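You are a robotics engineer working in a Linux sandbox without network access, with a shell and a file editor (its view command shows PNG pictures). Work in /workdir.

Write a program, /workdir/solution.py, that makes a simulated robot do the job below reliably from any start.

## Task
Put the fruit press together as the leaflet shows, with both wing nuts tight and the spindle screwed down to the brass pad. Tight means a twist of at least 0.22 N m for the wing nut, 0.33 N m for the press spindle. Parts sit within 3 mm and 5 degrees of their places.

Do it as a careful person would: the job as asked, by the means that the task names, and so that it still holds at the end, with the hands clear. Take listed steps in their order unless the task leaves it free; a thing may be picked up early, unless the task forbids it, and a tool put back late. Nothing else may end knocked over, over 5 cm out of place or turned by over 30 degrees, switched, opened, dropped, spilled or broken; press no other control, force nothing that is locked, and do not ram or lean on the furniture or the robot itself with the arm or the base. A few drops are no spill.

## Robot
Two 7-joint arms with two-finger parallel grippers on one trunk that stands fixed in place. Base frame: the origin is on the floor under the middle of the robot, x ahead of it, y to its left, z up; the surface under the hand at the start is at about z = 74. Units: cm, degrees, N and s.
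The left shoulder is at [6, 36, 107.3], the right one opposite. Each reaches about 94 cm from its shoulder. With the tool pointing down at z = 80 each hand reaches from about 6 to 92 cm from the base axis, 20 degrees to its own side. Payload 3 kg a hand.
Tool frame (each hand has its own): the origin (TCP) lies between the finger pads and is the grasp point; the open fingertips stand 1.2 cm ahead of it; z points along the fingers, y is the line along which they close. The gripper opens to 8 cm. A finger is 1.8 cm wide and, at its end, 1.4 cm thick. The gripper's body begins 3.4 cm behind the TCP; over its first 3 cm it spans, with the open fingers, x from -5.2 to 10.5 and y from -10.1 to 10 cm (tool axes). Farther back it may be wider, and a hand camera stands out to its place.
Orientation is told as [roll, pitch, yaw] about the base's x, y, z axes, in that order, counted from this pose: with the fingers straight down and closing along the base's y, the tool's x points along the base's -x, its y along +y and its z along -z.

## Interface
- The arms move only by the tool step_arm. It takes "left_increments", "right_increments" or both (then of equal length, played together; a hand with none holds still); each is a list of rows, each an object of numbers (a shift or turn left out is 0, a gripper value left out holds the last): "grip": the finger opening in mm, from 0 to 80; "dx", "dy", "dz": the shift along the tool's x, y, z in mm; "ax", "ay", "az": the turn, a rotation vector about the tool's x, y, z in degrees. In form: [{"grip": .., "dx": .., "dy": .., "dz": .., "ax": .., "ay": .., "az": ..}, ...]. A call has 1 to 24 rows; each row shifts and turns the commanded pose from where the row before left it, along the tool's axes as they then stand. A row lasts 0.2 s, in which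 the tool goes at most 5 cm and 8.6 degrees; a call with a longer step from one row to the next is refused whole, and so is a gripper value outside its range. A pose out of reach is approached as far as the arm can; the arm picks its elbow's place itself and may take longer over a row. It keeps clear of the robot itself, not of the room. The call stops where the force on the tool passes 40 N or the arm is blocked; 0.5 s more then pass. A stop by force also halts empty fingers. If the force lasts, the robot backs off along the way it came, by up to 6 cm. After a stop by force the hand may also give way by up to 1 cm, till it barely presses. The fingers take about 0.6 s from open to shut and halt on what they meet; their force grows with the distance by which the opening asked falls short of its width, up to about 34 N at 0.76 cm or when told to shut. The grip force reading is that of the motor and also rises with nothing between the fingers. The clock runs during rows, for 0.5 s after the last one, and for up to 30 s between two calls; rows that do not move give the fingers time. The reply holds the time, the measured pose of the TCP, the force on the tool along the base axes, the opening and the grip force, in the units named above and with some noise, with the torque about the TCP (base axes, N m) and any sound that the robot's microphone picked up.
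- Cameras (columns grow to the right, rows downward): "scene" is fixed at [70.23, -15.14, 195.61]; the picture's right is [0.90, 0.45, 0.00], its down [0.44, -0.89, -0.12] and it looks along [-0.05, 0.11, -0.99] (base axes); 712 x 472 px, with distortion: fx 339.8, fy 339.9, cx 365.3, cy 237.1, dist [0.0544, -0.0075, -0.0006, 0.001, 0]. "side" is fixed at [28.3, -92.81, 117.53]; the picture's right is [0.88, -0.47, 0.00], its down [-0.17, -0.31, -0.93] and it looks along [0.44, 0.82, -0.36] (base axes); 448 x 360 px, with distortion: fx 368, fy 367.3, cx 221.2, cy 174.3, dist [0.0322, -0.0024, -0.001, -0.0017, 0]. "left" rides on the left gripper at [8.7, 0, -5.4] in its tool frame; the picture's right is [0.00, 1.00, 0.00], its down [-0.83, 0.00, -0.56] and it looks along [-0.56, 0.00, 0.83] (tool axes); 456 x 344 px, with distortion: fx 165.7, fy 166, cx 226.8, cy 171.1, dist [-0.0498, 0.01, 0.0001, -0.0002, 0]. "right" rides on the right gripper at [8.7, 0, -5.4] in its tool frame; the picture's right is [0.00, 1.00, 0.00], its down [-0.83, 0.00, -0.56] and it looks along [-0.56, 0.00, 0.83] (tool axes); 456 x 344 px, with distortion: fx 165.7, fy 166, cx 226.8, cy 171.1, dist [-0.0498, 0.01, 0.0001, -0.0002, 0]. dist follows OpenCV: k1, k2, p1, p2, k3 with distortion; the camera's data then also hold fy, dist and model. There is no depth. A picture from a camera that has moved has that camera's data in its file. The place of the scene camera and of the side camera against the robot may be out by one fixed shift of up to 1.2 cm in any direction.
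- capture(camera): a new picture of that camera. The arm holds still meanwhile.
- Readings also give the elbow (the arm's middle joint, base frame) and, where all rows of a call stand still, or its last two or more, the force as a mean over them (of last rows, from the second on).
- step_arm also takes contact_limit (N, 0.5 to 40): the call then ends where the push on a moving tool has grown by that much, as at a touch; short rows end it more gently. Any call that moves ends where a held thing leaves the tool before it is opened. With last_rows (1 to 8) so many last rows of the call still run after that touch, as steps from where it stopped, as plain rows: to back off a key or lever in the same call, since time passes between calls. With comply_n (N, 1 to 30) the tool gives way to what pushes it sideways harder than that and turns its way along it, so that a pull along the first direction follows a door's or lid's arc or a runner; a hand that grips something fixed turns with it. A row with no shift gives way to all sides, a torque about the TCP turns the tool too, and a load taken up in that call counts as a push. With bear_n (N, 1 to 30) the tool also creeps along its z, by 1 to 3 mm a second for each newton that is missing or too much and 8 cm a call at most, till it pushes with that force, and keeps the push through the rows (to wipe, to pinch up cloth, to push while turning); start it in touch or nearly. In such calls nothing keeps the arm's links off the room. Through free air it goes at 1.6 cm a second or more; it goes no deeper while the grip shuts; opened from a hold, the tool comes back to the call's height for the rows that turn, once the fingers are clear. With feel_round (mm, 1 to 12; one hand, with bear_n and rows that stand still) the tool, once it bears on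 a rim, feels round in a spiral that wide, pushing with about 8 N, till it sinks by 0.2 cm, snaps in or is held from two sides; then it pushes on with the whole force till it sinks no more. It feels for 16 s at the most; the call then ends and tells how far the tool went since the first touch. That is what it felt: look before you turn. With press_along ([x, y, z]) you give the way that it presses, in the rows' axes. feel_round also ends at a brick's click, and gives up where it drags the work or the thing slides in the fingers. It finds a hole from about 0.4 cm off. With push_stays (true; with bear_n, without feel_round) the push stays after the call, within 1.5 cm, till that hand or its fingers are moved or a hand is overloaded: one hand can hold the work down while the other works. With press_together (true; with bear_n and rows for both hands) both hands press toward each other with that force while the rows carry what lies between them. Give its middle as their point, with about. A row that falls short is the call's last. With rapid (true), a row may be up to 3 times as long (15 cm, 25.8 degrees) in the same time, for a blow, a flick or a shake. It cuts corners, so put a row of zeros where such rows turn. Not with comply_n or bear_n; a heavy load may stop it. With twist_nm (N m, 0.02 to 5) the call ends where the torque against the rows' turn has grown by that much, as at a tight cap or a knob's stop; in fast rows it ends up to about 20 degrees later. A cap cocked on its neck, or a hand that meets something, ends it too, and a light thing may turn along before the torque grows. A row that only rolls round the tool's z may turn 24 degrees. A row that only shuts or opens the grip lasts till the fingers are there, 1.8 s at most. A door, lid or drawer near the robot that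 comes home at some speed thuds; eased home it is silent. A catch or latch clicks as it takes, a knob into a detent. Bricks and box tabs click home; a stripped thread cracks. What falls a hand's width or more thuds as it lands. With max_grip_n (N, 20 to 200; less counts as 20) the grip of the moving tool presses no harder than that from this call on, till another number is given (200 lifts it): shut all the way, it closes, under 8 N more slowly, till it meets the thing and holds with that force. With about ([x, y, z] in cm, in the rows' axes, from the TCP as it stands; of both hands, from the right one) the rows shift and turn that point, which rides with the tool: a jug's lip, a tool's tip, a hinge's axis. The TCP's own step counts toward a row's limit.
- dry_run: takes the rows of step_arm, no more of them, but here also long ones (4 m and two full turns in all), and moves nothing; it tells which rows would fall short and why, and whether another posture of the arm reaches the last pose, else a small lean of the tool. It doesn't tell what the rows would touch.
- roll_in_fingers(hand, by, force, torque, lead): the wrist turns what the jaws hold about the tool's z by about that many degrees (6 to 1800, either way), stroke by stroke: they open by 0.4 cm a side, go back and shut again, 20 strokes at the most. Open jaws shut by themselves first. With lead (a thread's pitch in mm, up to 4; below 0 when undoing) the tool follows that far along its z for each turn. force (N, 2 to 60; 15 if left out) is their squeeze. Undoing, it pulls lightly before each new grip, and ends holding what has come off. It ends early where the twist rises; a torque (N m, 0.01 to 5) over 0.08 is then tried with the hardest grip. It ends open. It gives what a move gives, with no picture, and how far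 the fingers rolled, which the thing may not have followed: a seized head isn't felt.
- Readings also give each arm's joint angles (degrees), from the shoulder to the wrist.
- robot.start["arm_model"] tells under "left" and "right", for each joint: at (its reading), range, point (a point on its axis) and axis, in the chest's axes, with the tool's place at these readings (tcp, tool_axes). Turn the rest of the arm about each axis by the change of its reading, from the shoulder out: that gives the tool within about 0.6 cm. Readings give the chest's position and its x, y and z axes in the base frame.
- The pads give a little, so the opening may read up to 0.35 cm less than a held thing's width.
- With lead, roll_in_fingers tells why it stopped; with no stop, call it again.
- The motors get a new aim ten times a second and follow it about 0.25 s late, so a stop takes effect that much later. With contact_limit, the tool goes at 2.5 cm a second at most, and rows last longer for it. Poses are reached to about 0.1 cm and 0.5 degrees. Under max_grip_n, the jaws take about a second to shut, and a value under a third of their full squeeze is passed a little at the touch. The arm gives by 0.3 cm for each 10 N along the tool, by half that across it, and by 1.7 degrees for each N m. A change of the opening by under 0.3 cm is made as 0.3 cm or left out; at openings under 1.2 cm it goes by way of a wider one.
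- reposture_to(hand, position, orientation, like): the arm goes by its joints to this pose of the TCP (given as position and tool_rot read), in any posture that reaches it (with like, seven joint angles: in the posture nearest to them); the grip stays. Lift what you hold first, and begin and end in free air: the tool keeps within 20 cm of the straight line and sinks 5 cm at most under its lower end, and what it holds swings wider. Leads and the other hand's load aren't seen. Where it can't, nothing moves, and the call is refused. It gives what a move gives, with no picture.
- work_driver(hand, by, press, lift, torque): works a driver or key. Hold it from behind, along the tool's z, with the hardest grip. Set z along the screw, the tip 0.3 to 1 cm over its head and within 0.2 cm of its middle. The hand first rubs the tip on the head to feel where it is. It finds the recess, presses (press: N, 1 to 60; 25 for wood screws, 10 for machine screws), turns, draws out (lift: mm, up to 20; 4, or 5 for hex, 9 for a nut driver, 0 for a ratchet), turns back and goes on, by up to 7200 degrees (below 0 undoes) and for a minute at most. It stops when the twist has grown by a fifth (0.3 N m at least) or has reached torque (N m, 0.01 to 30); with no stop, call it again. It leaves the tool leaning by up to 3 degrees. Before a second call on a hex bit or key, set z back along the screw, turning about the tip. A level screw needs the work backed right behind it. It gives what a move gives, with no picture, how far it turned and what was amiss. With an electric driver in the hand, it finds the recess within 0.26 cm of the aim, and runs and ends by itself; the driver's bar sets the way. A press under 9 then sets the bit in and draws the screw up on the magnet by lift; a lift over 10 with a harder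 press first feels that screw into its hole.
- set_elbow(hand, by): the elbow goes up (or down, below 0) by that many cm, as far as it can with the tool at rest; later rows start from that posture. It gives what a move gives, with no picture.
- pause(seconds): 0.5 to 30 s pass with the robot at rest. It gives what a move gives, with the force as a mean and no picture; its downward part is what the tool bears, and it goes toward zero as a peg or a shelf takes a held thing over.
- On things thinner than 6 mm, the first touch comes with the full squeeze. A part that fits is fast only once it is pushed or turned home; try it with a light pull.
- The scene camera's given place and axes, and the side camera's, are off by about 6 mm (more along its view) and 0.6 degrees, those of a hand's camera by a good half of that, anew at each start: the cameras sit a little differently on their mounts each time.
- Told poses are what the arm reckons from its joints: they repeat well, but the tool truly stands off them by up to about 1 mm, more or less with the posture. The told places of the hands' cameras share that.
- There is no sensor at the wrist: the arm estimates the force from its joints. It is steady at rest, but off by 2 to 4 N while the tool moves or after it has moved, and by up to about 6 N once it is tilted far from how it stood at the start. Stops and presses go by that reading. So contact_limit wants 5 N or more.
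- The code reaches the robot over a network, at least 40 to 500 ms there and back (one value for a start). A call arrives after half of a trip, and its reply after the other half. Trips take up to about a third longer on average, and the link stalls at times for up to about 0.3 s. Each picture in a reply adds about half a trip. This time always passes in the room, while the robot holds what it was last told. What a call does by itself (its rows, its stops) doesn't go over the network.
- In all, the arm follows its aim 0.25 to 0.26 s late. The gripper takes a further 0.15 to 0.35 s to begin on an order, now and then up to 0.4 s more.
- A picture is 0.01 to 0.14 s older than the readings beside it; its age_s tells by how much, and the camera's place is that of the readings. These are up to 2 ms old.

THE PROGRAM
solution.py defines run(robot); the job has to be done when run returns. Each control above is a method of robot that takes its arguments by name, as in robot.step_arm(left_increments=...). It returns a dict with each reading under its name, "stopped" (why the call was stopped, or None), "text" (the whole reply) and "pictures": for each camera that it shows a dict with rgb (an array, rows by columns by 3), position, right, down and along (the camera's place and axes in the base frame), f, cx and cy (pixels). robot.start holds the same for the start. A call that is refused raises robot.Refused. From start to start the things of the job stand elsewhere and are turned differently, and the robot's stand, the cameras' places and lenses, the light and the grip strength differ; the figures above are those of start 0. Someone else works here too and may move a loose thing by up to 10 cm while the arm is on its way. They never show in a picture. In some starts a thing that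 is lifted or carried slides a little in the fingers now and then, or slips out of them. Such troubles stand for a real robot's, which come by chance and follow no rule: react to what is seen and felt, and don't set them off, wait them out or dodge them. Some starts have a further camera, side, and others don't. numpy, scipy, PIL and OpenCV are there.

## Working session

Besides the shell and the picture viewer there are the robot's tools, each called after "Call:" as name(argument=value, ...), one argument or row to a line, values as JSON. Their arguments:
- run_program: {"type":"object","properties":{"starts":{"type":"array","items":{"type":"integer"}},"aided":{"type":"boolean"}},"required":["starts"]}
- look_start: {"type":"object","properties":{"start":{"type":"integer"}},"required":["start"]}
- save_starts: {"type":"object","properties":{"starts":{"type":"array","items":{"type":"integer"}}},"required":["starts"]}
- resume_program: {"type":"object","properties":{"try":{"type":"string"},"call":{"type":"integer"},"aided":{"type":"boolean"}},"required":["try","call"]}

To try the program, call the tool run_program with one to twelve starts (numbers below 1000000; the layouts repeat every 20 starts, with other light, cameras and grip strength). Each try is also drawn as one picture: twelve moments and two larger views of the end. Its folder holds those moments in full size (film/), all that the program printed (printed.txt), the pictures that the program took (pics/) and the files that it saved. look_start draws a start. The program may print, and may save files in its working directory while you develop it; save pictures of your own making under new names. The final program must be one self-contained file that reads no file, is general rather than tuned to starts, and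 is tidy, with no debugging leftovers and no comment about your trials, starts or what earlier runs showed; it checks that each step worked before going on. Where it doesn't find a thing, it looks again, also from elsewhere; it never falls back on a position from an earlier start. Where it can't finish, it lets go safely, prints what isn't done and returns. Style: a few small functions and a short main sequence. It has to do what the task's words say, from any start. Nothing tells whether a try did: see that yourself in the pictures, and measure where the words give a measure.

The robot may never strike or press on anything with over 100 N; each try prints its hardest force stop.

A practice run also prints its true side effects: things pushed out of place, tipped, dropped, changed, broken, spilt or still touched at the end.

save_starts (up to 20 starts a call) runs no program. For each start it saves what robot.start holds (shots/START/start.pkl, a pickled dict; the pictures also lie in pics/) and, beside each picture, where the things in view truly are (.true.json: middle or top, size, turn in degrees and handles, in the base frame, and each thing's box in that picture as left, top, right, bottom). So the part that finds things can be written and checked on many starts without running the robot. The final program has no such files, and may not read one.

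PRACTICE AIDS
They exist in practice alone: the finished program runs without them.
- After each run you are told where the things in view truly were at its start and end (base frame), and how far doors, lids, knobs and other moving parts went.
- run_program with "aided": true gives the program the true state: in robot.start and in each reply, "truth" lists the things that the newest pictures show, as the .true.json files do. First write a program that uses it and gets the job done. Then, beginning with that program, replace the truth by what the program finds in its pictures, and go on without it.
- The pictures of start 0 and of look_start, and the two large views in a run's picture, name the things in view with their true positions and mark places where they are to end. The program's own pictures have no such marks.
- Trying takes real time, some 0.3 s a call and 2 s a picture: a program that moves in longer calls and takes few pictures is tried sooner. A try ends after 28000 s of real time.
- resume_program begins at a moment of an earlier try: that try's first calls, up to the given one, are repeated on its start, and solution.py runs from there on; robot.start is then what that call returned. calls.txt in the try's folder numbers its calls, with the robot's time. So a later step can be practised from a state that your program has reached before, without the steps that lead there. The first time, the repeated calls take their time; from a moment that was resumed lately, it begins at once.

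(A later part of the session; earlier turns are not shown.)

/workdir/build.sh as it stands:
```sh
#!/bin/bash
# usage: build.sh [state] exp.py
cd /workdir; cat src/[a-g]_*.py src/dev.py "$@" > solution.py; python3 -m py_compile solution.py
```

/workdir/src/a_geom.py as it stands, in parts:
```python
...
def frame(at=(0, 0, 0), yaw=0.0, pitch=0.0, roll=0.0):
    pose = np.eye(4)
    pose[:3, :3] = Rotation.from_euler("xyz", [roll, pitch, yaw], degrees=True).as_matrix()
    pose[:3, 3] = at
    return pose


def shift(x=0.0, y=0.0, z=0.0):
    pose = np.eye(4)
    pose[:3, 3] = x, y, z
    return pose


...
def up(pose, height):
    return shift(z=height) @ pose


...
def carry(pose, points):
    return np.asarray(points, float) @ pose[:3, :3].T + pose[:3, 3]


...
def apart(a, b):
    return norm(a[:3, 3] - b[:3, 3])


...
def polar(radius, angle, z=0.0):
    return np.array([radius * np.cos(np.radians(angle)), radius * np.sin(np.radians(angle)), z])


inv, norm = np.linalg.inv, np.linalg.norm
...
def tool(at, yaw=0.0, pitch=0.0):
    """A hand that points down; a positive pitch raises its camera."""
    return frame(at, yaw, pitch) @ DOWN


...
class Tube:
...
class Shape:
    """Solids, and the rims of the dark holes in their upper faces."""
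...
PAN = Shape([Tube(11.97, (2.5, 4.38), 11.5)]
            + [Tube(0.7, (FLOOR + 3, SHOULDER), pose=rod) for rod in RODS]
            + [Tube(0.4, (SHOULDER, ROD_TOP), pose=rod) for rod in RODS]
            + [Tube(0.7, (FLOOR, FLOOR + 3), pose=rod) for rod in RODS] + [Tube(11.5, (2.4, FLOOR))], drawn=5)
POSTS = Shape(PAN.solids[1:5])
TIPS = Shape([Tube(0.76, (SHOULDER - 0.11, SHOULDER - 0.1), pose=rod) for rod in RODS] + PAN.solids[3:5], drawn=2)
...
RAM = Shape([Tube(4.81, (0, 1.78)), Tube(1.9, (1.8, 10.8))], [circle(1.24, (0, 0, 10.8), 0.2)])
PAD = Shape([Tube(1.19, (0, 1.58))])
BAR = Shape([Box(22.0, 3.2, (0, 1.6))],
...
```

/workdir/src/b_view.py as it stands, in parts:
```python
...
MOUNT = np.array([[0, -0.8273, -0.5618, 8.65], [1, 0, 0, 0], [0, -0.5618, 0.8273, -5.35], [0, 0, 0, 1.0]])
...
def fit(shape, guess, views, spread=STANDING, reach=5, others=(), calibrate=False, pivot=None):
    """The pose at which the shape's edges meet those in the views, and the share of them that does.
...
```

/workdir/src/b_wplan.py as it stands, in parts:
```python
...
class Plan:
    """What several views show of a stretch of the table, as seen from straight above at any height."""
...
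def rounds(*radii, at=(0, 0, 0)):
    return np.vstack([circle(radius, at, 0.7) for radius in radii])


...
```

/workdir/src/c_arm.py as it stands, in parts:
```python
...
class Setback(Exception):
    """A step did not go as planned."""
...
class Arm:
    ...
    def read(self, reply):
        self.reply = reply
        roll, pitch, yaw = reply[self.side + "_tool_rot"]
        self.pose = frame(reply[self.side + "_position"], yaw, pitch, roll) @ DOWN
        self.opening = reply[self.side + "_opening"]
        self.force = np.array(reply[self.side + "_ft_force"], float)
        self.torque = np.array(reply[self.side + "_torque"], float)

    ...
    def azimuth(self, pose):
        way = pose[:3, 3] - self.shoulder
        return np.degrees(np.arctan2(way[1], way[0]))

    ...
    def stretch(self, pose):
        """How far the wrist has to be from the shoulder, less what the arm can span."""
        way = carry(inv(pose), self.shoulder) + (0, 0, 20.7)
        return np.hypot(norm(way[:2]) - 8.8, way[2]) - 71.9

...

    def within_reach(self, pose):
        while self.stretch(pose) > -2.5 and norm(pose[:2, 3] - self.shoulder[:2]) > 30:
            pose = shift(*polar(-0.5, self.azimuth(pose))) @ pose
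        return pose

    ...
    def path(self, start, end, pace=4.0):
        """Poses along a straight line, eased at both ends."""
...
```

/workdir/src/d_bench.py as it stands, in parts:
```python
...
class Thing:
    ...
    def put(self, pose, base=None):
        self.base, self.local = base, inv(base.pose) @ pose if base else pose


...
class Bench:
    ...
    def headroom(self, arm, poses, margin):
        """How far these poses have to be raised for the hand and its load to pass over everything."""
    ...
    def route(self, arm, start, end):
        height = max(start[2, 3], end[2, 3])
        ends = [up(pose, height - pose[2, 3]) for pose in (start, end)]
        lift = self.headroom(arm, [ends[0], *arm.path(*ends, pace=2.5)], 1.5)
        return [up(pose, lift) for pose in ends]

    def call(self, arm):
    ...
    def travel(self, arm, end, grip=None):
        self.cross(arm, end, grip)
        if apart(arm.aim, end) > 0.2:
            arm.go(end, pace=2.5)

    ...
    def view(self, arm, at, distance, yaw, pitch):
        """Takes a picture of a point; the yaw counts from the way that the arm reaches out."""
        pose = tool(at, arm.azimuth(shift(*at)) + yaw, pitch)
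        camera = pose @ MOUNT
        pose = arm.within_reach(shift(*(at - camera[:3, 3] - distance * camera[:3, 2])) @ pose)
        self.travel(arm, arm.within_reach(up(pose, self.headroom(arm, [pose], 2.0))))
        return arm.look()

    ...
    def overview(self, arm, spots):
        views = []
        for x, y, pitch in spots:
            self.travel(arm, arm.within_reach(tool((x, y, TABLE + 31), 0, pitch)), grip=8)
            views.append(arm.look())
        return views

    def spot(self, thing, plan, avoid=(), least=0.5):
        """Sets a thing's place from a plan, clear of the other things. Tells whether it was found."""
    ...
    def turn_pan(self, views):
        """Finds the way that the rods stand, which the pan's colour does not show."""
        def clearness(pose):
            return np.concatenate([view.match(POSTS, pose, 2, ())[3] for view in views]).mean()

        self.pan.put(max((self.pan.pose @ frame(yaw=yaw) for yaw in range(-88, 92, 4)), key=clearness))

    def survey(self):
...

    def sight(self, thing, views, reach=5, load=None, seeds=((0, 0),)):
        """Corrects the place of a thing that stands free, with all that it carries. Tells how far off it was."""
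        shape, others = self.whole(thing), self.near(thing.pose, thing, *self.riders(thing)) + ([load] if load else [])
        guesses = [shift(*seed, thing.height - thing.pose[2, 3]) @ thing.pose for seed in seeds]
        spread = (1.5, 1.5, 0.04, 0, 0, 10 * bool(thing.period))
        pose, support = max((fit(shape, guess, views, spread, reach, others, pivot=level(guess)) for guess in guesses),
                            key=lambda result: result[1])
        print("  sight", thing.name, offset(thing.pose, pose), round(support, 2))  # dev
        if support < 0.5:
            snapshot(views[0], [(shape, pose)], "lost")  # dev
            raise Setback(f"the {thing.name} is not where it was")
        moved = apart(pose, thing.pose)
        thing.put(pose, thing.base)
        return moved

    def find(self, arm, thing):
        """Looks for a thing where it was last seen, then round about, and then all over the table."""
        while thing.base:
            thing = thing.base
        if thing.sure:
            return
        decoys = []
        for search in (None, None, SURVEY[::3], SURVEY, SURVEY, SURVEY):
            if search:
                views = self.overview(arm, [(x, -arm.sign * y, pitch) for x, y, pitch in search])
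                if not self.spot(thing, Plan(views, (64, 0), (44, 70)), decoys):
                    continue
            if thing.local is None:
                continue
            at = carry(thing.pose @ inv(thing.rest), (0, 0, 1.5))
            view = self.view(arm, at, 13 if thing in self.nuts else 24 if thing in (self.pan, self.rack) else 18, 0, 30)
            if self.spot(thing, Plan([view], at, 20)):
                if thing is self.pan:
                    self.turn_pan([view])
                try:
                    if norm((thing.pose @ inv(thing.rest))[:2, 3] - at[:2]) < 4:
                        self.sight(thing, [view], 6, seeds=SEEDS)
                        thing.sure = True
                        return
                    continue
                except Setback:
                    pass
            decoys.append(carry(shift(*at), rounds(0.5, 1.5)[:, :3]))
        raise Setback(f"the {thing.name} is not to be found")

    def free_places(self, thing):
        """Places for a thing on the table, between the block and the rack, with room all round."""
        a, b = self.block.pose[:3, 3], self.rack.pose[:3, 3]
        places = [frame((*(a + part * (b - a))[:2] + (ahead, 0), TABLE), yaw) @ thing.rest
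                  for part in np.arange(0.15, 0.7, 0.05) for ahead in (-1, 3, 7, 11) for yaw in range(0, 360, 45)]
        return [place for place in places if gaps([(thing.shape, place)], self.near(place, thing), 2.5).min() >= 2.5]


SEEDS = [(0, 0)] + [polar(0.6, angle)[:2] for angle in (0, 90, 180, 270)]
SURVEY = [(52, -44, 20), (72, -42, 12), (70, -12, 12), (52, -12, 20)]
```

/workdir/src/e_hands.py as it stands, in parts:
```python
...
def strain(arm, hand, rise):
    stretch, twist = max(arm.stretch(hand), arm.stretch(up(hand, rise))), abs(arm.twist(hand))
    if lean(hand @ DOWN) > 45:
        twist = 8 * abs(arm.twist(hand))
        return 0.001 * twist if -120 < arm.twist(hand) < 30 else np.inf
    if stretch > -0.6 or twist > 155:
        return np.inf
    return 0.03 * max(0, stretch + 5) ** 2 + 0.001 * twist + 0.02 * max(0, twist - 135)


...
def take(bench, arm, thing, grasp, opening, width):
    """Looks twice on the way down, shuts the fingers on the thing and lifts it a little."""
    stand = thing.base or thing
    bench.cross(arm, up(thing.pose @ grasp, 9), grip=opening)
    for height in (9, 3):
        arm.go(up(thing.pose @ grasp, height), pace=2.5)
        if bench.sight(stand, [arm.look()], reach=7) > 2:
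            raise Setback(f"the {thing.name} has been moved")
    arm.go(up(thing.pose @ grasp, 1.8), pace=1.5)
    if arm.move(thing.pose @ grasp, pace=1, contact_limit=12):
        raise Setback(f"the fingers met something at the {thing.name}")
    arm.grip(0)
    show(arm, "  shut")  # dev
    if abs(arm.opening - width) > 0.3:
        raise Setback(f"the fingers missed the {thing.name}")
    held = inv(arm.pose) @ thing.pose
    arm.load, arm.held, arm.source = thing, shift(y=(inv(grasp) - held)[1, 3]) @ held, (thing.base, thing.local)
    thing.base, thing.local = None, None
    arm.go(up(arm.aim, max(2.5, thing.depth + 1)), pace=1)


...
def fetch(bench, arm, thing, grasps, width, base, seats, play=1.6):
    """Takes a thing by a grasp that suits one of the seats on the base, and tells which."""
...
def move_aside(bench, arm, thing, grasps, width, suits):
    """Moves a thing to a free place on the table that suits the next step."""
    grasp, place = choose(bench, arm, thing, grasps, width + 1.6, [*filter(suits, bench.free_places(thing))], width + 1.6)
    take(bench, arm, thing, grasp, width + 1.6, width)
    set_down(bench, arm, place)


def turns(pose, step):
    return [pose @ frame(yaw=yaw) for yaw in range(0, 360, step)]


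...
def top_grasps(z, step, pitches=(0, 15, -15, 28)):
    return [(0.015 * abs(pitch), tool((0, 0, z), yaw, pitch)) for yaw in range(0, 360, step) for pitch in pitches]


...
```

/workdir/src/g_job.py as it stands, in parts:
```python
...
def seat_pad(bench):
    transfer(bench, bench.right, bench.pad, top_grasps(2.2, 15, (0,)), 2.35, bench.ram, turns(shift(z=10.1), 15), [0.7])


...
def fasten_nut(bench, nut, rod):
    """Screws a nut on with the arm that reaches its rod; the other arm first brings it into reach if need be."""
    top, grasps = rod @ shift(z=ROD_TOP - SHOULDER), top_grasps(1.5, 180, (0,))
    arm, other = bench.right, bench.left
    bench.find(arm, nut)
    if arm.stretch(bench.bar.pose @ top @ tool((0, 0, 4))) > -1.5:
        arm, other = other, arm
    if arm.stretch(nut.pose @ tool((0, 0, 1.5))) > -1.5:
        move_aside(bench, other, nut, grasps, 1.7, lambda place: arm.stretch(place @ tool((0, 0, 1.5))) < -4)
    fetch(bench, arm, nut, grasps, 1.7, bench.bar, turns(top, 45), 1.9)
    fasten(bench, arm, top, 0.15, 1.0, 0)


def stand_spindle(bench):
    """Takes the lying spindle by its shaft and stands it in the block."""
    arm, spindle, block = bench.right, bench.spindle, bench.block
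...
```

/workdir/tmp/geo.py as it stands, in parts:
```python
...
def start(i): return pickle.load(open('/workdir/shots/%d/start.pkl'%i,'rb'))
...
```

View /workdir/tmp/o.png

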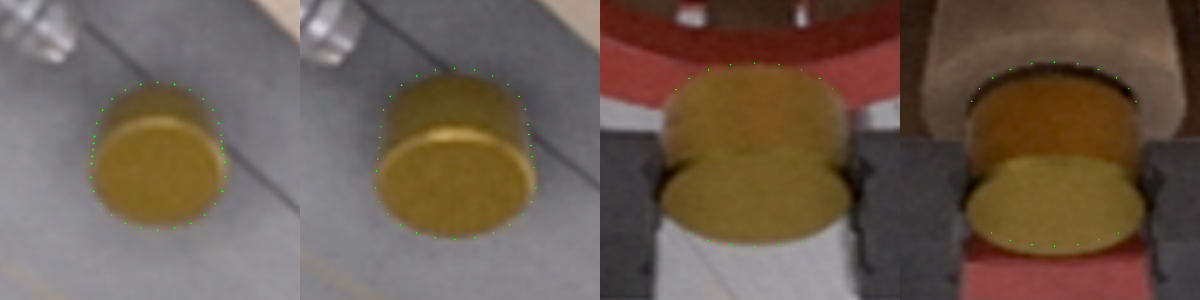

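```bash
cd /workdir && python3 - <<'E'
import re
def sub(f,a,b):
    s=open(f).read(); assert s.count(a)==1,(f,a,s.count(a)); open(f,'w').write(s.replace(a,b))
sub('src/a_geom.py','PAD = Shape([Tube(1.19, (0, 1.58))])','PAD = Shape([Tube(1.16, (0, 1.58))])')
sub('src/a_geom.py','POSTS = Shape(PAN.solids[1:5])','RIM, POSTS = Shape(PAN.solids[:1]), Shape(PAN.solids[1:5])')
sub('src/c_arm.py','''    def within_reach(self, pose):
        while self.stretch(pose) > -2.5 and''','''    def within_reach(self, pose, spare=2.5):
        while self.stretch(pose) > -spare and''')
sub('src/d_bench.py','''        height = max(start[2, 3], end[2, 3])
        ends = [up(pose, height - pose[2, 3]) for pose in (start, end)]
        lift = self.headroom(arm, [ends[0], *arm.path(*ends, pace=2.5)], 1.5)
        return [up(pose, lift) for pose in ends]
''','''        low = min(start[2, 3], end[2, 3])
        ends = [up(pose, low - pose[2, 3]) for pose in (start, end)]
        height = low + self.headroom(arm, [ends[0], *arm.path(*ends, pace=2.5)], 1.5)
        return [arm.within_reach(up(pose, height - pose[2, 3]), 0.3) if height > pose[2, 3] else pose for pose in (start, end)]
''')
sub('src/d_bench.py','''        pose = tool(at, arm.azimuth(shift(*at)) + yaw, pitch)
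        camera = pose @ MOUNT
        pose = arm.within_reach(shift(*(at - camera[:3, 3] - distance * camera[:3, 2])) @ pose)
        self.travel(''','''        target = frame(at, arm.azimuth(shift(*at)))
        hand = tool((0, 0, 0), yaw, pitch)
        hand = shift(*-carry(hand @ MOUNT, (0, 0, distance))) @ hand
        tilted = [target @ frame(pitch=-tilt) @ hand for tilt in range(0, 46, 3)]
        pose = next((pose for pose in tilted if arm.stretch(pose) < -2.5), tilted[-1])
        self.travel(''')
sub('src/d_bench.py','''        self.pan.put(max((self.pan.pose @ frame(yaw=yaw) for yaw in range(-88, 92, 4)), key=clearness))
''','''        rim = fit(RIM, self.pan.pose, views, (1.5, 1.5, 0.04, 0, 0, 0))[0]
        self.pan.put(max((rim @ frame(yaw=yaw) for yaw in range(-88, 92, 4)), key=clearness))
''')
sub('src/d_bench.py','''load=None, seeds=((0, 0),)):''','''load=None, guesses=()):''')
sub('src/d_bench.py','''        guesses = [shift(*seed, thing.height - thing.pose[2, 3]) @ thing.pose for seed in seeds]
''','''        guesses = [up(guess, thing.height - guess[2, 3]) for guess in (thing.pose, *guesses)]
''')
s=open('src/d_bench.py').read()
a=s.index('    def find(self');b=s.index('    def free_places')
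s=s[:a]+'''    def inspect(self, arm, thing):
        """Has a close look at the place of a thing. Tells whether it is there."""
        before = thing.pose
        at = carry(before @ inv(thing.rest), (0, 0, 1.5))
        views = [self.view(arm, at, 13 if thing in self.nuts else 24 if thing in (self.pan, self.rack) else 18, 0, 30)]
        if thing is self.pan:
            views.append(self.view(arm, at + (0, 0, 7), 24, 30 * arm.sign, -10))
        if not self.spot(thing, Plan(views, at, 20)) or apart(thing.pose, before) > 4:
            return False
        if thing is self.pan:
            self.turn_pan(views)
        try:
            self.sight(thing, views, 6, guesses=[before] + [shift(*polar(0.6, angle)) @ thing.pose for angle in range(0, 360, 90)])
        except Setback:
            return False
        return True

    def find(self, arm, thing):
        """Looks for a thing where it was last seen, then round about, and then all over the table."""
        while thing.base:
            thing = thing.base
        decoys = []
        for search in (None, None, SURVEY[::3], None, SURVEY, None, SURVEY, SURVEY):
            if thing.sure:
                return
            if search:
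                views = self.overview(arm, [(x, -arm.sign * y, pitch) for x, y, pitch in search])
                self.spot(thing, Plan(views, (64, 0), (44, 70)), decoys)
            if thing.local is not None:
                before = thing.pose
                thing.sure = self.inspect(arm, thing)
                if not thing.sure and thing in self.nuts and apart(thing.pose, before) < 4:
                    decoys.append(carry(thing.pose, rounds(0.5, 1.5)[:, :3]))
                    thing.local = None
        if not thing.sure:
            raise Setback(f"the {thing.name} is not to be found")

'''+s[b:]
s=s.replace('SEEDS = [(0, 0)] + [polar(0.6, angle)[:2] for angle in (0, 90, 180, 270)]\n','')
open('src/d_bench.py','w').write(s)
sub('src/e_hands.py','    if abs(arm.opening - width) > 0.3:','    if not width - 0.5 < arm.opening < width + 0.3:')
sub('src/e_hands.py','''    return 0.03 * max(0, stretch + 5) ** 2 + 0.001 * twist + 0.02 * max(0, twist - 135)''',
'''    cramp = max(0, -52 - min(arm.stretch(hand), arm.stretch(up(hand, rise))))
    return 0.03 * max(0, stretch + 5) ** 2 + 0.5 * cramp + 0.001 * twist + 0.02 * max(0, twist - 135)''')
sub('src/e_hands.py','''    return [(0.015 * abs(pitch), tool((0, 0, z), yaw, pitch)) for yaw''','''    return [(0.015 * abs(pitch), tool((0, 0, z + 0.006 * abs(pitch)), yaw, pitch)) for yaw''')
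sub('src/g_job.py','top_grasps(2.2, 15, (0,)), 2.35','top_grasps(2.2, 15, (0, 15, -15, 25)), 2.35')
sub('src/g_job.py','''    if arm.stretch(nut.pose @ tool((0, 0, 1.5))) > -1.5:
        move_aside(bench, other, nut, grasps, 1.7, lambda place: arm.stretch(place @ tool((0, 0, 1.5))) < -4)
    fetch(bench, arm, nut, grasps, 1.7, bench.bar, turns(top, 45), 1.9)
''','''    try:
        fetch(bench, arm, nut, grasps, 1.7, bench.bar, turns(top, 45), 1.9)
    except NoWay:
        move_aside(bench, bench.right, nut, top_grasps(1.5, 180), 1.7, lambda place: -48 < arm.stretch(place @ grasps[0][1]) < -4)
        fetch(bench, arm, nut, grasps, 1.7, bench.bar, turns(top, 45), 1.9)
''')
sub('src/g_job.py','''    arm, other = bench.right, bench.left
    bench.find(arm, nut)
    if arm.stretch(bench.bar.pose @ top @ tool((0, 0, 4))) > -1.5:
        arm, other = other, arm
''','''    arm = bench.right if bench.right.stretch(bench.bar.pose @ top @ tool((0, 0, 4))) < -1.5 else bench.left
    bench.find(bench.right, nut)
''')
E
grep -n "top_grasps" src/*.py; cat tmp/l1.py | head -40; python3 -c "
import pickle,numpy as np
np.set_printoptions(precision=1,suppress=True,linewidth=200)
L=pickle.load(open('tmp/layouts.pkl','rb'));print(type(L));k=list(L)[0];print(k,type(L[k]),len(L[k]))"
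```

```text
src/e_hands.py:190:def top_grasps(z, step, pitches=(0, 15, -15, 28)):
src/g_job.py:18:        transfer(bench, arm, stave, top_grasps(9.6, 180), 1.0, ring, [seat for socket in sockets for seat in turns(socket, 180)], [1.6])
src/g_job.py:37:    transfer(bench, bench.right, bench.ram, top_grasps(10.1, 15), 3.8, bench.ring, turns(shift(), 15), [10.9, 2.0])
src/g_job.py:41:    transfer(bench, bench.right, bench.pad, top_grasps(2.2, 15, (0, 15, -15, 25)), 2.35, bench.ram, turns(shift(z=10.1), 15), [0.7])
src/g_job.py:48:    grasp, seat = choose(bench, arm, bar, top_grasps(1.5, 180, (0,)), 5.2, turns(up(pan.pose, SHOULDER), 180), 4.4)
src/g_job.py:58:    top, grasps = rod @ shift(z=ROD_TOP - SHOULDER), top_grasps(1.5, 180, (0,))
src/g_job.py:64:        move_aside(bench, bench.right, nut, top_grasps(1.5, 180), 1.7, lambda place: -48 < arm.stretch(place @ grasps[0][1]) < -4)
exec(open('tmp/sl.py').read())
lay=pickle.load(open('tmp/layouts.pkl','rb'));ims=[]
for f in list(lay)[:14]:
    V,S=survey_views(f);pan=lay[f][0]
    p,sc=Plan(V+[S],pan[:2,3]+(33,0),(26,48)).best(MARKS['leaflet'],range(-30,31,3));lay[f][9]=p
    g=np.mgrid[:1,-26:26:.2,36:-4:-.2].reshape(3,-1).T;P=carry(p@frame(pitch=28),g)
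    uv=S.pixels(P).reshape(260,200,2).astype(np.float32)
    im=cv2.remap(S.rgb.astype(np.uint8),uv[...,0],uv[...,1],cv2.INTER_LINEAR).transpose(1,0,2)[:,::-1,::-1].copy()
    cv2.rectangle(im,(25,15),(235,180),(0,255,0));cv2.putText(im,f.split('start')[1][:2]+' %.2f'%sc,(2,196),0,.5,(0,0,255));ims.append(im)
    print(f,six(p)-np.r_[pan[:3,3],0,0,0])
mont(ims,5,scale=.75,out='tmp/a.png');pickle.dump(lay,open('tmp/layouts.pkl','wb'))
<class 'dict'>
runs/008_start0/survey.pkl <class 'list'> 24
```

```bash
cd /workdir && ./build.sh
```

```text
(no output)
```

Call:
run_program(
  starts=[0,1,2,3],
)

```text
start 0: the program ran to its end; ended at 328 s after 262 calls; force stops 0; side effects: press ring is still touched; picture: runs/025_start0/film.png
truly, at the start (base frame, cm): press pan middle [72.9, 1.4, 82.9], turned -93.0 degrees; socket ring middle [85.6, 43.7, 75.0], turned 129.0 degrees; oak stave middle [58.5, 44.2, 79.6], turned -92.0 degrees; oak stave middle [58.3, 39.6, 79.6], turned -92.0 degrees; oak stave middle [58.1, 35.0, 79.6], turned -92.0 degrees; oak stave middle [57.9, 30.4, 79.6], turned -92.0 degrees; oak stave middle [57.8, 25.8, 79.6], turned -92.0 degrees; oak stave middle [57.6, 21.2, 79.6], turned -92.0 degrees; oak stave middle [64.5, 44.0, 79.6], turned -92.0 degrees; oak stave middle [64.3, 39.4, 79.6], turned -92.0 degrees; oak stave middle [64.1, 34.8, 79.6], turned -92.0 degrees; oak stave middle [63.9, 30.2, 79.6], turned -92.0 degrees; oak stave middle [63.7, 25.6, 79.6], turned -92.0 degrees; oak stave middle [63.6, 21.0, 79.6], turned -92.0 degrees; top hoop middle [89.1, -27.4, 74.7], turned 139.0 degrees; beech ram middle [79.2, -49.2, 79.4], turned -119.0 degrees
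truly, at the end (base frame, cm): press pan middle [72.8, 1.4, 82.9], turned -93.0 degrees; socket ring middle [79.9, 43.4, 92.2], turned 129.0 degrees; oak stave middle [58.5, 44.2, 79.6], turned -92.0 degrees; oak stave middle [58.3, 39.6, 79.6], turned -92.0 degrees; oak stave middle [58.1, 35.0, 79.6], turned -92.0 degrees; oak stave middle [57.9, 30.4, 79.6], turned -92.0 degrees; oak stave middle [57.8, 25.8, 79.6], turned -92.0 degrees; oak stave middle [57.6, 21.2, 79.6], turned -92.0 degrees; oak stave middle [64.5, 44.0, 79.6], turned -92.0 degrees; oak stave middle [64.3, 39.4, 79.6], turned -92.0 degrees; oak stave middle [64.1, 34.8, 79.6], turned -92.0 degrees; oak stave middle [63.9, 30.2, 79.6], turned -92.0 degrees; oak stave middle [63.7, 25.6, 79.6], turned -92.0 degrees; oak stave middle [63.6, 21.0, 79.6], turned -92.0 degrees; top hoop middle [89.1, -27.4, 74.7], turned 139.0 degrees; beech ram middle [79.2, -49.2, 79.4], turned -119.0 degrees
0.04] open 2.26 34.0 stopped in row 4 (left hand): the force on the tool changed  
  lowered, 14.84 left t=297.2 [ 68.26   0.61  93.1    0.1   32.7  -90.5 ] F [ 0.  -4.   1.8] T [ 0.31  0.06 -0.04] open 2.26 34.0 stopped in row 4 (left hand): the force on the tool changed  
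  held [-0.06  0.03  0.    0.08 -0.23 -0.05] 0.98 [-0.05  0.03 -0.    0.09 -0.26 -0.04] 0.98
  sight pan [-0.02 -0.05  0.    0.    0.    0.25] 0.54
    [s021]
  miss [-0.    0.11 -0.13  0.75 -0.   -0.26]
  STOP t=302.4 [ 67.87   0.62  93.12  -0.4   33.   -90.6 ] F [-2.3 -1.5  0.5] T [ 0.03  0.   -0.12] open 2.26 33.5 stopped in row 4 (left hand): the force on the tool changed  
  lowered, 14.78 left t=302.4 [ 67.87   0.62  93.12  -0.4   33.   -90.6 ] F [-2.3 -1.5  0.5] T [ 0.03  0.   -0.12] open 2.26 33.5 stopped in row 4 (left hand): the force on the tool changed  
  held [ 0.01 -0.03 -0.02 -0.1  -0.15  0.01] 0.98 [ 0.01 -0.03 -0.03 -0.09 -0.17  0.02] 0.98
  sight pan [-0.01  0.02 -0.01  0.    0.   -0.19] 0.55
    [s022]
  miss [ 0.02  0.09 -0.02  0.25 -0.13 -0.  ]
  lowered, 13.47 left t=308.2 [ 68.17   0.96  91.65   0.9   33.4  -89.7 ] F [-5.   3.7 10.6] T [ 0.19 -0.79 -0.18] open 2.27 33.7  
  held [ 0.12  0.01  0.05 -0.05 -0.12  0.05] 0.29 [ 0.11  0.01 -0.03  0.66 -9.83  0.74] 0.99
  sight pan [ 0.02 -0.   -0.01  0.    0.    0.08] 0.56
    [s023]
  miss [ 0.26 -0.16 -0.39  1.4   9.39  0.15]
  held [-0.02 -0.01  0.07  0.07 -2.05  0.4 ] 0.94 [ 0.06 -0.    0.04  0.18 -2.81  0.75] 0.98
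  sight pan [ 0.06 -0.09  0.    0.    0.    2.41] 0.58
    [s024]
  miss [ 0.1   0.01 -0.3   0.78  2.33 -2.37]
  held [ 0.11  0.02 -0.01 -0.35 -1.41  0.28] 0.98 [ 0.14  0.02 -0.02 -0.33 -1.72  0.41] 0.98
  sight pan [ 0.03  0.02 -0.    0.    0.   -2.82] 0.57
    [s025]
  miss [ 0.1  -0.05 -0.13  0.29  2.56  0.75]
  held [ 0.    0.01 -0.02 -0.08 -0.36  0.14] 0.98 [ 0.01  0.01 -0.03 -0.05 -0.43  0.18] 0.98
  sight pan [-0.02 -0.01  0.    0.    0.    1.08] 0.56
    [s026]
  miss [-0.06  0.31  0.03  0.32  1.51 -2.06]
  STOP t=320.9 [ 67.74   0.37  92.85   1.7   45.8  -88.1 ] F [-2.7 -3.2  0.6] T [ 0.02 -0.12 -0.34] open 2.27 33.8 stopped in row 4 (left hand): the force on the tool changed  
  lowered, 14.70 left t=320.9 [ 67.74   0.37  92.85   1.7   45.8  -88.1 ] F [-2.7 -3.2  0.6] T [ 0.02 -0.12 -0.34] open 2.27 33.8 stopped in row 4 (left hand): the force on the tool changed  
Setback: the ring does not go in
    [s027]
Not done: the ring and all that follows (the left hand did not arrive (out of reach)).

start 1: the program ran to its end; ended at 308 s after 233 calls; force stops 0; side effects: none; picture: runs/025_start1/film.png
truly, at the start (base frame, cm): press pan middle [67.0, 1.5, 82.9], turned -99.0 degrees; socket ring middle [75.5, 44.3, 75.0], turned 30.0 degrees; oak stave middle [47.6, 44.4, 79.6], turned -91.0 degrees; oak stave middle [47.5, 39.8, 79.6], turned -91.0 degrees; oak stave middle [47.4, 35.2, 79.6], turned -91.0 degrees; oak stave middle [47.3, 30.6, 79.6], turned -91.0 degrees; oak stave middle [47.1, 26.0, 79.6], turned -91.0 degrees; oak stave middle [47.0, 21.4, 79.6], turned -91.0 degrees; oak stave middle [53.6, 44.2, 79.6], turned -91.0 degrees; oak stave middle [53.5, 39.6, 79.6], turned -91.0 degrees; oak stave middle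 [53.4, 35.0, 79.6], turned -91.0 degrees; oak stave middle [53.3, 30.4, 79.6], turned -91.0 degrees; oak stave middle [53.1, 25.8, 79.6], turned -91.0 degrees; oak stave middle [53.0, 21.2, 79.6], turned -91.0 degrees; top hoop middle [77.5, -23.4, 74.7], turned -82.0 degrees; beech ram middle [73.9, -44.6, 79.4], turned 36.0 degrees
truly, at the end (base frame, cm): press pan middle [67.0, 1.5, 82.9], turned -99.0 degrees; socket ring middle [75.5, 37.1, 75.0], turned 30.0 degrees; oak stave middle [47.6, 44.4, 79.6], turned -91.0 degrees; oak stave middle [47.5, 39.8, 79.6], turned -91.0 degrees; oak stave middle [47.4, 35.2, 79.6], turned -91.0 degrees; oak stave middle [47.3, 30.6, 79.6], turned -91.0 degrees; oak stave middle [47.1, 26.0, 79.6], turned -91.0 degrees; oak stave middle [47.0, 21.4, 79.6], turned -91.0 degrees; oak stave middle [53.6, 44.2, 79.6], turned -91.0 degrees; oak stave middle [53.5, 39.6, 79.6], turned -91.0 degrees; oak stave middle [53.4, 35.0, 79.6], turned -91.0 degrees; oak stave middle [53.3, 30.4, 79.6], turned -91.0 degrees; oak stave middle [53.1, 25.8, 79.6], turned -91.0 degrees; oak stave middle [53.0, 21.2, 79.6], turned -91.0 degrees; top hoop middle [77.5, -23.4, 74.7], turned -82.0 degrees; beech ram middle [73.9, -44.6, 79.4], turned 36.0 degrees
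ght pan [-0.04 -0.01  0.    0.    0.    0.12] 0.53
    [s018]
  miss [ 0.05  0.05 -0.12  0.24  0.37 -0.05]
  STOP t=216.4 [ 62.64  -1.29  90.78   0.3   29.3  -71.3 ] F [ 0.6  2.3 -2.8] T [-0.24  0.3   0.12] open 2.26 29.5 stopped in row 4 (left hand): the force on the tool changed  
  lowered, 12.40 left t=216.4 [ 62.64  -1.29  90.78   0.3   29.3  -71.3 ] F [ 0.6  2.3 -2.8] T [-0.24  0.3   0.12] open 2.26 29.5 stopped in row 4 (left hand): the force on the tool changed  
  held [ 0.04  0.   -0.02 -0.16 -0.18  0.01] 0.94 [ 0.04  0.   -0.03 -0.15 -0.21  0.03] 0.95
  sight pan [ 0.05 -0.01  0.    0.    0.   -0.01] 0.51
    [s019]
  miss [ 0.07  0.01 -0.12  0.3   0.16 -0.18]
  STOP t=221.1 [ 62.73  -1.37  90.83  -0.2   29.6  -70.9 ] F [ 0.8  0.8 -2.1] T [-0.08  0.2  -0.03] open 2.26 29.2 stopped in row 3 (left hand): the force on the tool changed  
  lowered, 12.45 left t=221.1 [ 62.73  -1.37  90.83  -0.2   29.6  -70.9 ] F [ 0.8  0.8 -2.1] T [-0.08  0.2  -0.03] open 2.26 29.2 stopped in row 3 (left hand): the force on the tool changed  
Setback: the ring does not go in
    [s020]
spot pan [68.71  1.1  74.    0.    0.    0.  ] 0.91
  sight pan [ 0.01  0.03 -0.    0.    0.    0.51] 0.8
spot ring [75.59 44.25 74.    0.    0.   30.  ] 0.95
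  sight ring [ 0.1  -0.06  0.08  0.    0.   -0.57] 0.96
choose ring 0.58 [80.   39.86 75.58  0.    0.   44.43] [ 62.06   0.62  78.63   0.     0.   -84.56]
  sight ring [0.02 0.03 0.02 0.   0.   0.01] 0.96
  sight ring [ 0.05  0.14 -0.12  0.    0.    0.64] 0.09
    [s021]
Setback: the ring is not where it was
    [s022]
spot pan [68.52  1.2  74.    0.    0.    0.  ] 0.92
  sight pan [ 0.01  0.02 -0.01  0.    0.    0.  ] 0.83
spot ring [75.37 37.29 74.    0.    0.   30.  ] 0.95
spot ring [75.37 36.95 74.    0.    0.   30.  ] 1.0
  sight ring [ 0.06 -0.07  0.1   0.    0.   -0.96] 0.97
choose ring 0.58 [  70.18   40.08   75.6     0.      0.   -120.96] [ 62.43  -0.94  78.64   0.     0.   -69.55]
  sight ring [-0.   -0.06  0.02  0.    0.   -0.07] 0.96
  sight ring [0.01 0.02 0.02 0.   0.   0.  ] 0.95
  shut t=304.3 [  70.22   40.06   75.62    0.1     0.1  -121.2 ] F [-0.8  0.2  0.5] T [-0.1   0.11 -0.06] open 2.18 29.2  
  STOP t=307.9 [  70.18   40.09   94.34    0.3     0.   -121.1 ] F [ 0.1 -0.8  0.6] T [ 0.2   0.2  -0.18] open 0.0 20.8 stopped in row 7 (left hand): the held thing left the tool;  {'heard': 'thud'}
Setback: the ring has slipped out of the fingers
    [s023]
Not done: the ring and all that follows (the ring is lost).

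start 2: the program ran to its end; ended at 1213 s after 861 calls; force stops 0; side effects: none; picture: runs/025_start2/film.png
truly, at the start (base frame, cm): press pan middle [50.9, -0.7, 82.9], turned -91.0 degrees; socket ring middle [62.1, 35.0, 75.0], turned -16.0 degrees; oak stave middle [36.8, 47.1, 79.6], turned -101.0 degrees; oak stave middle [36.0, 42.6, 79.6], turned -101.0 degrees; oak stave middle [35.1, 38.1, 79.6], turned -101.0 degrees; oak stave middle [34.2, 33.6, 79.6], turned -101.0 degrees; oak stave middle [33.3, 29.1, 79.6], turned -101.0 degrees; oak stave middle [32.4, 24.6, 79.6], turned -101.0 degrees; oak stave middle [42.7, 46.0, 79.6], turned -101.0 degrees; oak stave middle [41.8, 41.5, 79.6], turned -101.0 degrees; oak stave middle [41.0, 37.0, 79.6], turned -101.0 degrees; oak stave middle [40.1, 32.5, 79.6], turned -101.0 degrees; oak stave middle [39.2, 27.9, 79.6], turned -101.0 degrees; oak stave middle [38.3, 23.4, 79.6], turned -101.0 degrees; top hoop middle [56.5, -23.7, 74.7], turned -92.0 degrees; beech ram middle [64.2, -41.6, 79.4], turned 47.0 degrees
truly, at the end (base frame, cm): press pan middle [50.9, -0.8, 82.9], turned -91.0 degrees; socket ring middle [52.0, -0.8, 78.0], turned -92.0 degrees; oak stave middle [47.9, 3.6, 82.4], turned 43.0 degrees; oak stave middle [50.6, 5.1, 82.4], turned 13.0 degrees; oak stave middle [53.7, 5.0, 82.4], turned 164.0 degrees; oak stave middle [56.3, 3.3, 82.4], turned -46.0 degrees; oak stave middle [57.8, 0.6, 82.4], turned -77.0 degrees; oak stave middle [57.7, -2.5, 82.4], turned -107.0 degrees; oak stave middle [46.2, 1.0, 82.4], turned -107.0 degrees; oak stave middle [46.1, -2.2, 82.4], turned -77.0 degrees; oak stave middle [47.6, -4.9, 82.4], turned -47.0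 degrees; oak stave middle [50.2, -6.5, 82.4], turned 163.0 degrees; oak stave middle [53.3, -6.6, 82.4], turned 13.0 degrees; oak stave middle [56.1, -5.2, 82.4], turned 43.0 degrees; top hoop middle [52.1, -0.7, 86.9], turned -64.0 degrees; beech ram middle [52.0, -0.6, 82.4], turned 46.0 degrees
0.02 -0.11 -0.   -0.05 -0.1   0.41]
  STOP t=1118.7 [  52.02   -0.77   98.26   -0.1     0.1  -137.8 ] F [ 7.1  4.3 -1.5] T [0.02 0.41 0.09] open 2.33 44.5 stopped in row 7 (right hand): the force on the tool changed 
  touch at -0.07458713388770377
  turned in t=1123.6 [ 52.01  -0.79  97.98   0.1    0.   -47.5 ] F [18.7  8.9  2. ] T [ 0.24  0.43 -0.06] open 2.33 44.4  
  pulled t=1124.3 [ 52.06  -0.8   97.97  -0.1    0.   -47.5 ] F [ 13.8   9.5 -11.6] T [ 0.34  0.24 -0.08] open 2.33 43.8  
  stroke [51.93 -0.98] 0.38 t=1135.4 [52.   -0.8  97.86  0.2   0.1  -2.4 ] F [11.7 10.8  1.6] T [-0.09  0.34  0.09] open 2.33 44.2  
  stroke [52.01 -0.86] 0.88 t=1144.9 [52.19 -0.79 97.67  0.2  -0.1  -2.4 ] F [10.3  7.   0.2] T [0.17 0.17 0.14] open 2.33 44.4  
  stroke [52.05 -0.81] 1.38 t=1155.0 [52.2  -0.8  97.47  0.3  -0.2  -2.4 ] F [10.4  5.   3.3] T [ 0.33 -0.11 -0.03] open 2.29 43.6  
  stroke [52.06 -0.8 ] 1.88 t=1166.5 [52.23 -0.83 97.29  0.3   0.   -2.2 ] F [11.4  6.5  1.1] T [0.21 0.18 0.12] open 2.29 44.1  
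  stroke [52.06 -0.81] 2.38 t=1177.6 [52.19 -0.82 97.13  0.2   0.   -2.5 ] F [9.  5.4 0.7] T [ 0.53 -0.19 -0.16] open 2.29 44.4  
  stroke [52.05 -0.81] 2.88 t=1187.7 [52.19 -0.82 96.96  0.2   0.1  -2.1 ] F [12.5  5.7  1.9] T [0.19 0.32 0.29] open 2.29 44.1  
  STOP t=1197.7 [51.97 -0.88 96.87 -0.1   0.4  41.3 ] F [1.4 2.  1.4] T [-0.14  0.14 -0.17] open 2.29 44.3 stopped in row 14 (right hand): the torque grew by the amoun 
  stroke [52.05 -0.81] 3.26 t=1197.7 [51.97 -0.88 96.87 -0.1   0.4  41.3 ] F [1.4 2.  1.4] T [-0.14  0.14 -0.17] open 2.29 44.3 stopped in row 14 (right hand): the torque grew by the amoun 
  tight? t=1198.8 [51.97 -0.87 96.87 -0.1   0.4  40.2 ] F [2.3 1.1 4.3] T [-0.15  0.16  0.58] open 2.29 43.7  
  tight? t=1200.0 [51.97 -0.87 96.87 -0.1   0.4  37.8 ] F [ 2.6 -0.1  2.2] T [0.   0.28 0.63] open 2.29 44.2  
  tight? t=1201.1 [51.97 -0.86 96.87 -0.1   0.4  35.3 ] F [ 2.1 -0.1  1.5] T [0.06 0.25 0.53] open 2.29 43.8  
  tight? t=1202.3 [51.99 -0.84 96.87  0.    0.4  32.5 ] F [ 4.8 -0.3  2.3] T [0.15 0.38 0.34] open 2.29 43.9  
  tight? t=1203.4 [52.01 -0.83 96.87  0.    0.4  29.9 ] F [4.  0.6 2. ] T [0.09 0.15 0.37] open 2.29 44.2  
  tight? t=1204.6 [51.99 -0.84 96.87 -0.    0.4  27.7 ] F [-0.4 -0.9  1. ] T [ 0.03 -0.12  0.55] open 2.29 44.1  
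  tight? t=1205.7 [52.01 -0.83 96.87 -0.    0.4  25.4 ] F [0.9 2.2 0.3] T [0.17 0.04 0.66] open 2.29 43.8  
  stands [ 0.08  0.02 -0.02  0.15 -0.2  -0.92] 0.45
    [s052]
The press is together.

start 3: the program ran to its end; ended at 201 s after 153 calls; force stops 0; side effects: press ring is still touched; picture: runs/025_start3/film.png
truly, at the start (base frame, cm): press pan middle [73.7, 0.0, 82.9], turned -95.0 degrees; socket ring middle [92.2, 35.8, 75.0], turned 134.0 degrees; oak stave middle [57.9, 45.1, 79.6], turned -86.0 degrees; oak stave middle [58.2, 40.5, 79.6], turned -86.0 degrees; oak stave middle [58.5, 35.9, 79.6], turned -86.0 degrees; oak stave middle [58.8, 31.3, 79.6], turned -86.0 degrees; oak stave middle [59.1, 26.7, 79.6], turned -86.0 degrees; oak stave middle [59.4, 22.1, 79.6], turned -86.0 degrees; oak stave middle [63.9, 45.5, 79.6], turned -86.0 degrees; oak stave middle [64.2, 40.9, 79.6], turned -86.0 degrees; oak stave middle [64.5, 36.3, 79.6], turned -86.0 degrees; oak stave middle [64.8, 31.7, 79.6], turned -86.0 degrees; oak stave middle [65.1, 27.1, 79.6], turned -86.0 degrees; oak stave middle [65.4, 22.5, 79.6], turned -86.0 degrees; top hoop middle [86.8, -22.5, 74.7], turned -90.0 degrees; beech ram middle [85.3, -45.5, 79.4], turned -165.0 degrees
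truly, at the end (base frame, cm): press pan middle [73.7, 0.0, 82.9], turned -95.0 degrees; socket ring middle [92.0, 35.8, 78.2], turned 134.0 degrees; oak stave middle [57.9, 45.1, 79.6], turned -86.0 degrees; oak stave middle [58.2, 40.5, 79.6], turned -86.0 degrees; oak stave middle [58.5, 35.9, 79.6], turned -86.0 degrees; oak stave middle [58.8, 31.3, 79.6], turned -86.0 degrees; oak stave middle [59.1, 26.7, 79.6], turned -86.0 degrees; oak stave middle [59.4, 22.1, 79.6], turned -86.0 degrees; oak stave middle [63.9, 45.5, 79.6], turned -86.0 degrees; oak stave middle [64.2, 40.9, 79.6], turned -86.0 degrees; oak stave middle [64.5, 36.3, 79.6], turned -86.0 degrees; oak stave middle [64.8, 31.7, 79.6], turned -86.0 degrees; oak stave middle [65.1, 27.1, 79.6], turned -86.0 degrees; oak stave middle [65.4, 22.5, 79.6], turned -86.0 degrees; top hoop middle [86.8, -22.5, 74.7], turned -90.0 degrees; beech ram middle [85.3, -45.5, 79.4], turned -165.0 degrees
ed in row 4 (left hand): the force on the tool changed  
  lowered, 11.30 left t=172.7 [ 69.04   0.34  89.86  -0.3  -14.3  -91.8 ] F [-3.   2.3 -1.6] T [ 0.07  0.06 -0.04] open 2.21 41.8 stopped in row 4 (left hand): the force on the tool changed  
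  held [-0.   -0.06 -0.02 -0.39 -0.51  0.03] 0.27 [ 0.03  0.02 -0.04  0.5  -6.13  0.76] 0.87
  sight pan [-0.04 -0.   -0.01  0.    0.   -0.38] 0.77
    [s009]
  miss [-0.03 -0.18 -0.01  0.45  5.92 -0.36]
  held [ 0.07  0.   -0.02  0.08 -0.98  0.21] 0.94 [ 0.07  0.   -0.02  0.1  -1.02  0.23] 0.94
  sight pan [0.01 0.03 0.01 0.   0.   0.76] 0.86
    [s010]
  miss [-0.17 -0.04  0.08 -0.02  1.08 -0.6 ]
  held [-0.11 -0.02  0.   -0.18 -0.02  0.11] 0.96 [-0.11 -0.02  0.   -0.19 -0.02  0.11] 0.96
  sight pan [-0.07 -0.01  0.02  0.    0.    0.19] 0.89
    [s011]
  miss [-0.07  0.04 -0.01 -0.08  0.   -0.08]
  STOP t=182.6 [ 68.69   0.06  90.8    0.4   -7.3  -90.2 ] F [ 1.8  0.5 -0.1] T [ 0.16 -0.04 -0.12] open 2.18 41.9 stopped in row 4 (left hand): the force on the tool changed  
  lowered, 12.32 left t=182.6 [ 68.69   0.06  90.8    0.4   -7.3  -90.2 ] F [ 1.8  0.5 -0.1] T [ 0.16 -0.04 -0.12] open 2.18 41.9 stopped in row 4 (left hand): the force on the tool changed  
  held [ 0.09  0.   -0.   -0.04 -0.15  0.16] 0.92 [ 0.09  0.   -0.   -0.04 -0.16  0.17] 0.92
  sight pan [ 0.07  0.01 -0.02  0.    0.   -0.08] 0.9
    [s012]
  miss [-0.03  0.06 -0.24  0.74  0.29 -0.07]
  STOP t=187.2 [ 68.74   0.11  90.75   0.4   -7.2  -89.8 ] F [ 2.2 -1.5 -1.5] T [ 0.06  0.06 -0.03] open 2.18 42.0 stopped in row 4 (left hand): the force on the tool changed  
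  lowered, 12.29 left t=187.2 [ 68.74   0.11  90.75   0.4   -7.2  -89.8 ] F [ 2.2 -1.5 -1.5] T [ 0.06  0.06 -0.03] open 2.18 42.0 stopped in row 4 (left hand): the force on the tool changed  
  held [ 0.02 -0.01  0.01 -0.13 -0.14  0.12] 0.93 [ 0.02 -0.01  0.01 -0.13 -0.15  0.12] 0.93
  sight pan [-0.01  0.02 -0.    0.    0.   -0.42] 0.89
    [s013]
  miss [ 0.07  0.06 -0.16  0.4   0.32  0.28]
  STOP t=191.9 [ 68.76  -0.06  90.8   -0.2   -6.8  -89.7 ] F [ 0.3 -0.7 -1.5] T [ 0.    0.01 -0.07] open 2.21 42.2 stopped in row 4 (left hand): the force on the tool changed  
  lowered, 12.28 left t=191.9 [ 68.76  -0.06  90.8   -0.2   -6.8  -89.7 ] F [ 0.3 -0.7 -1.5] T [ 0.    0.01 -0.07] open 2.21 42.2 stopped in row 4 (left hand): the force on the tool changed  
Setback: the ring does not go in
    [s014]
Not done: the ring and all that follows (the left hand did not arrive (out of reach)).
```

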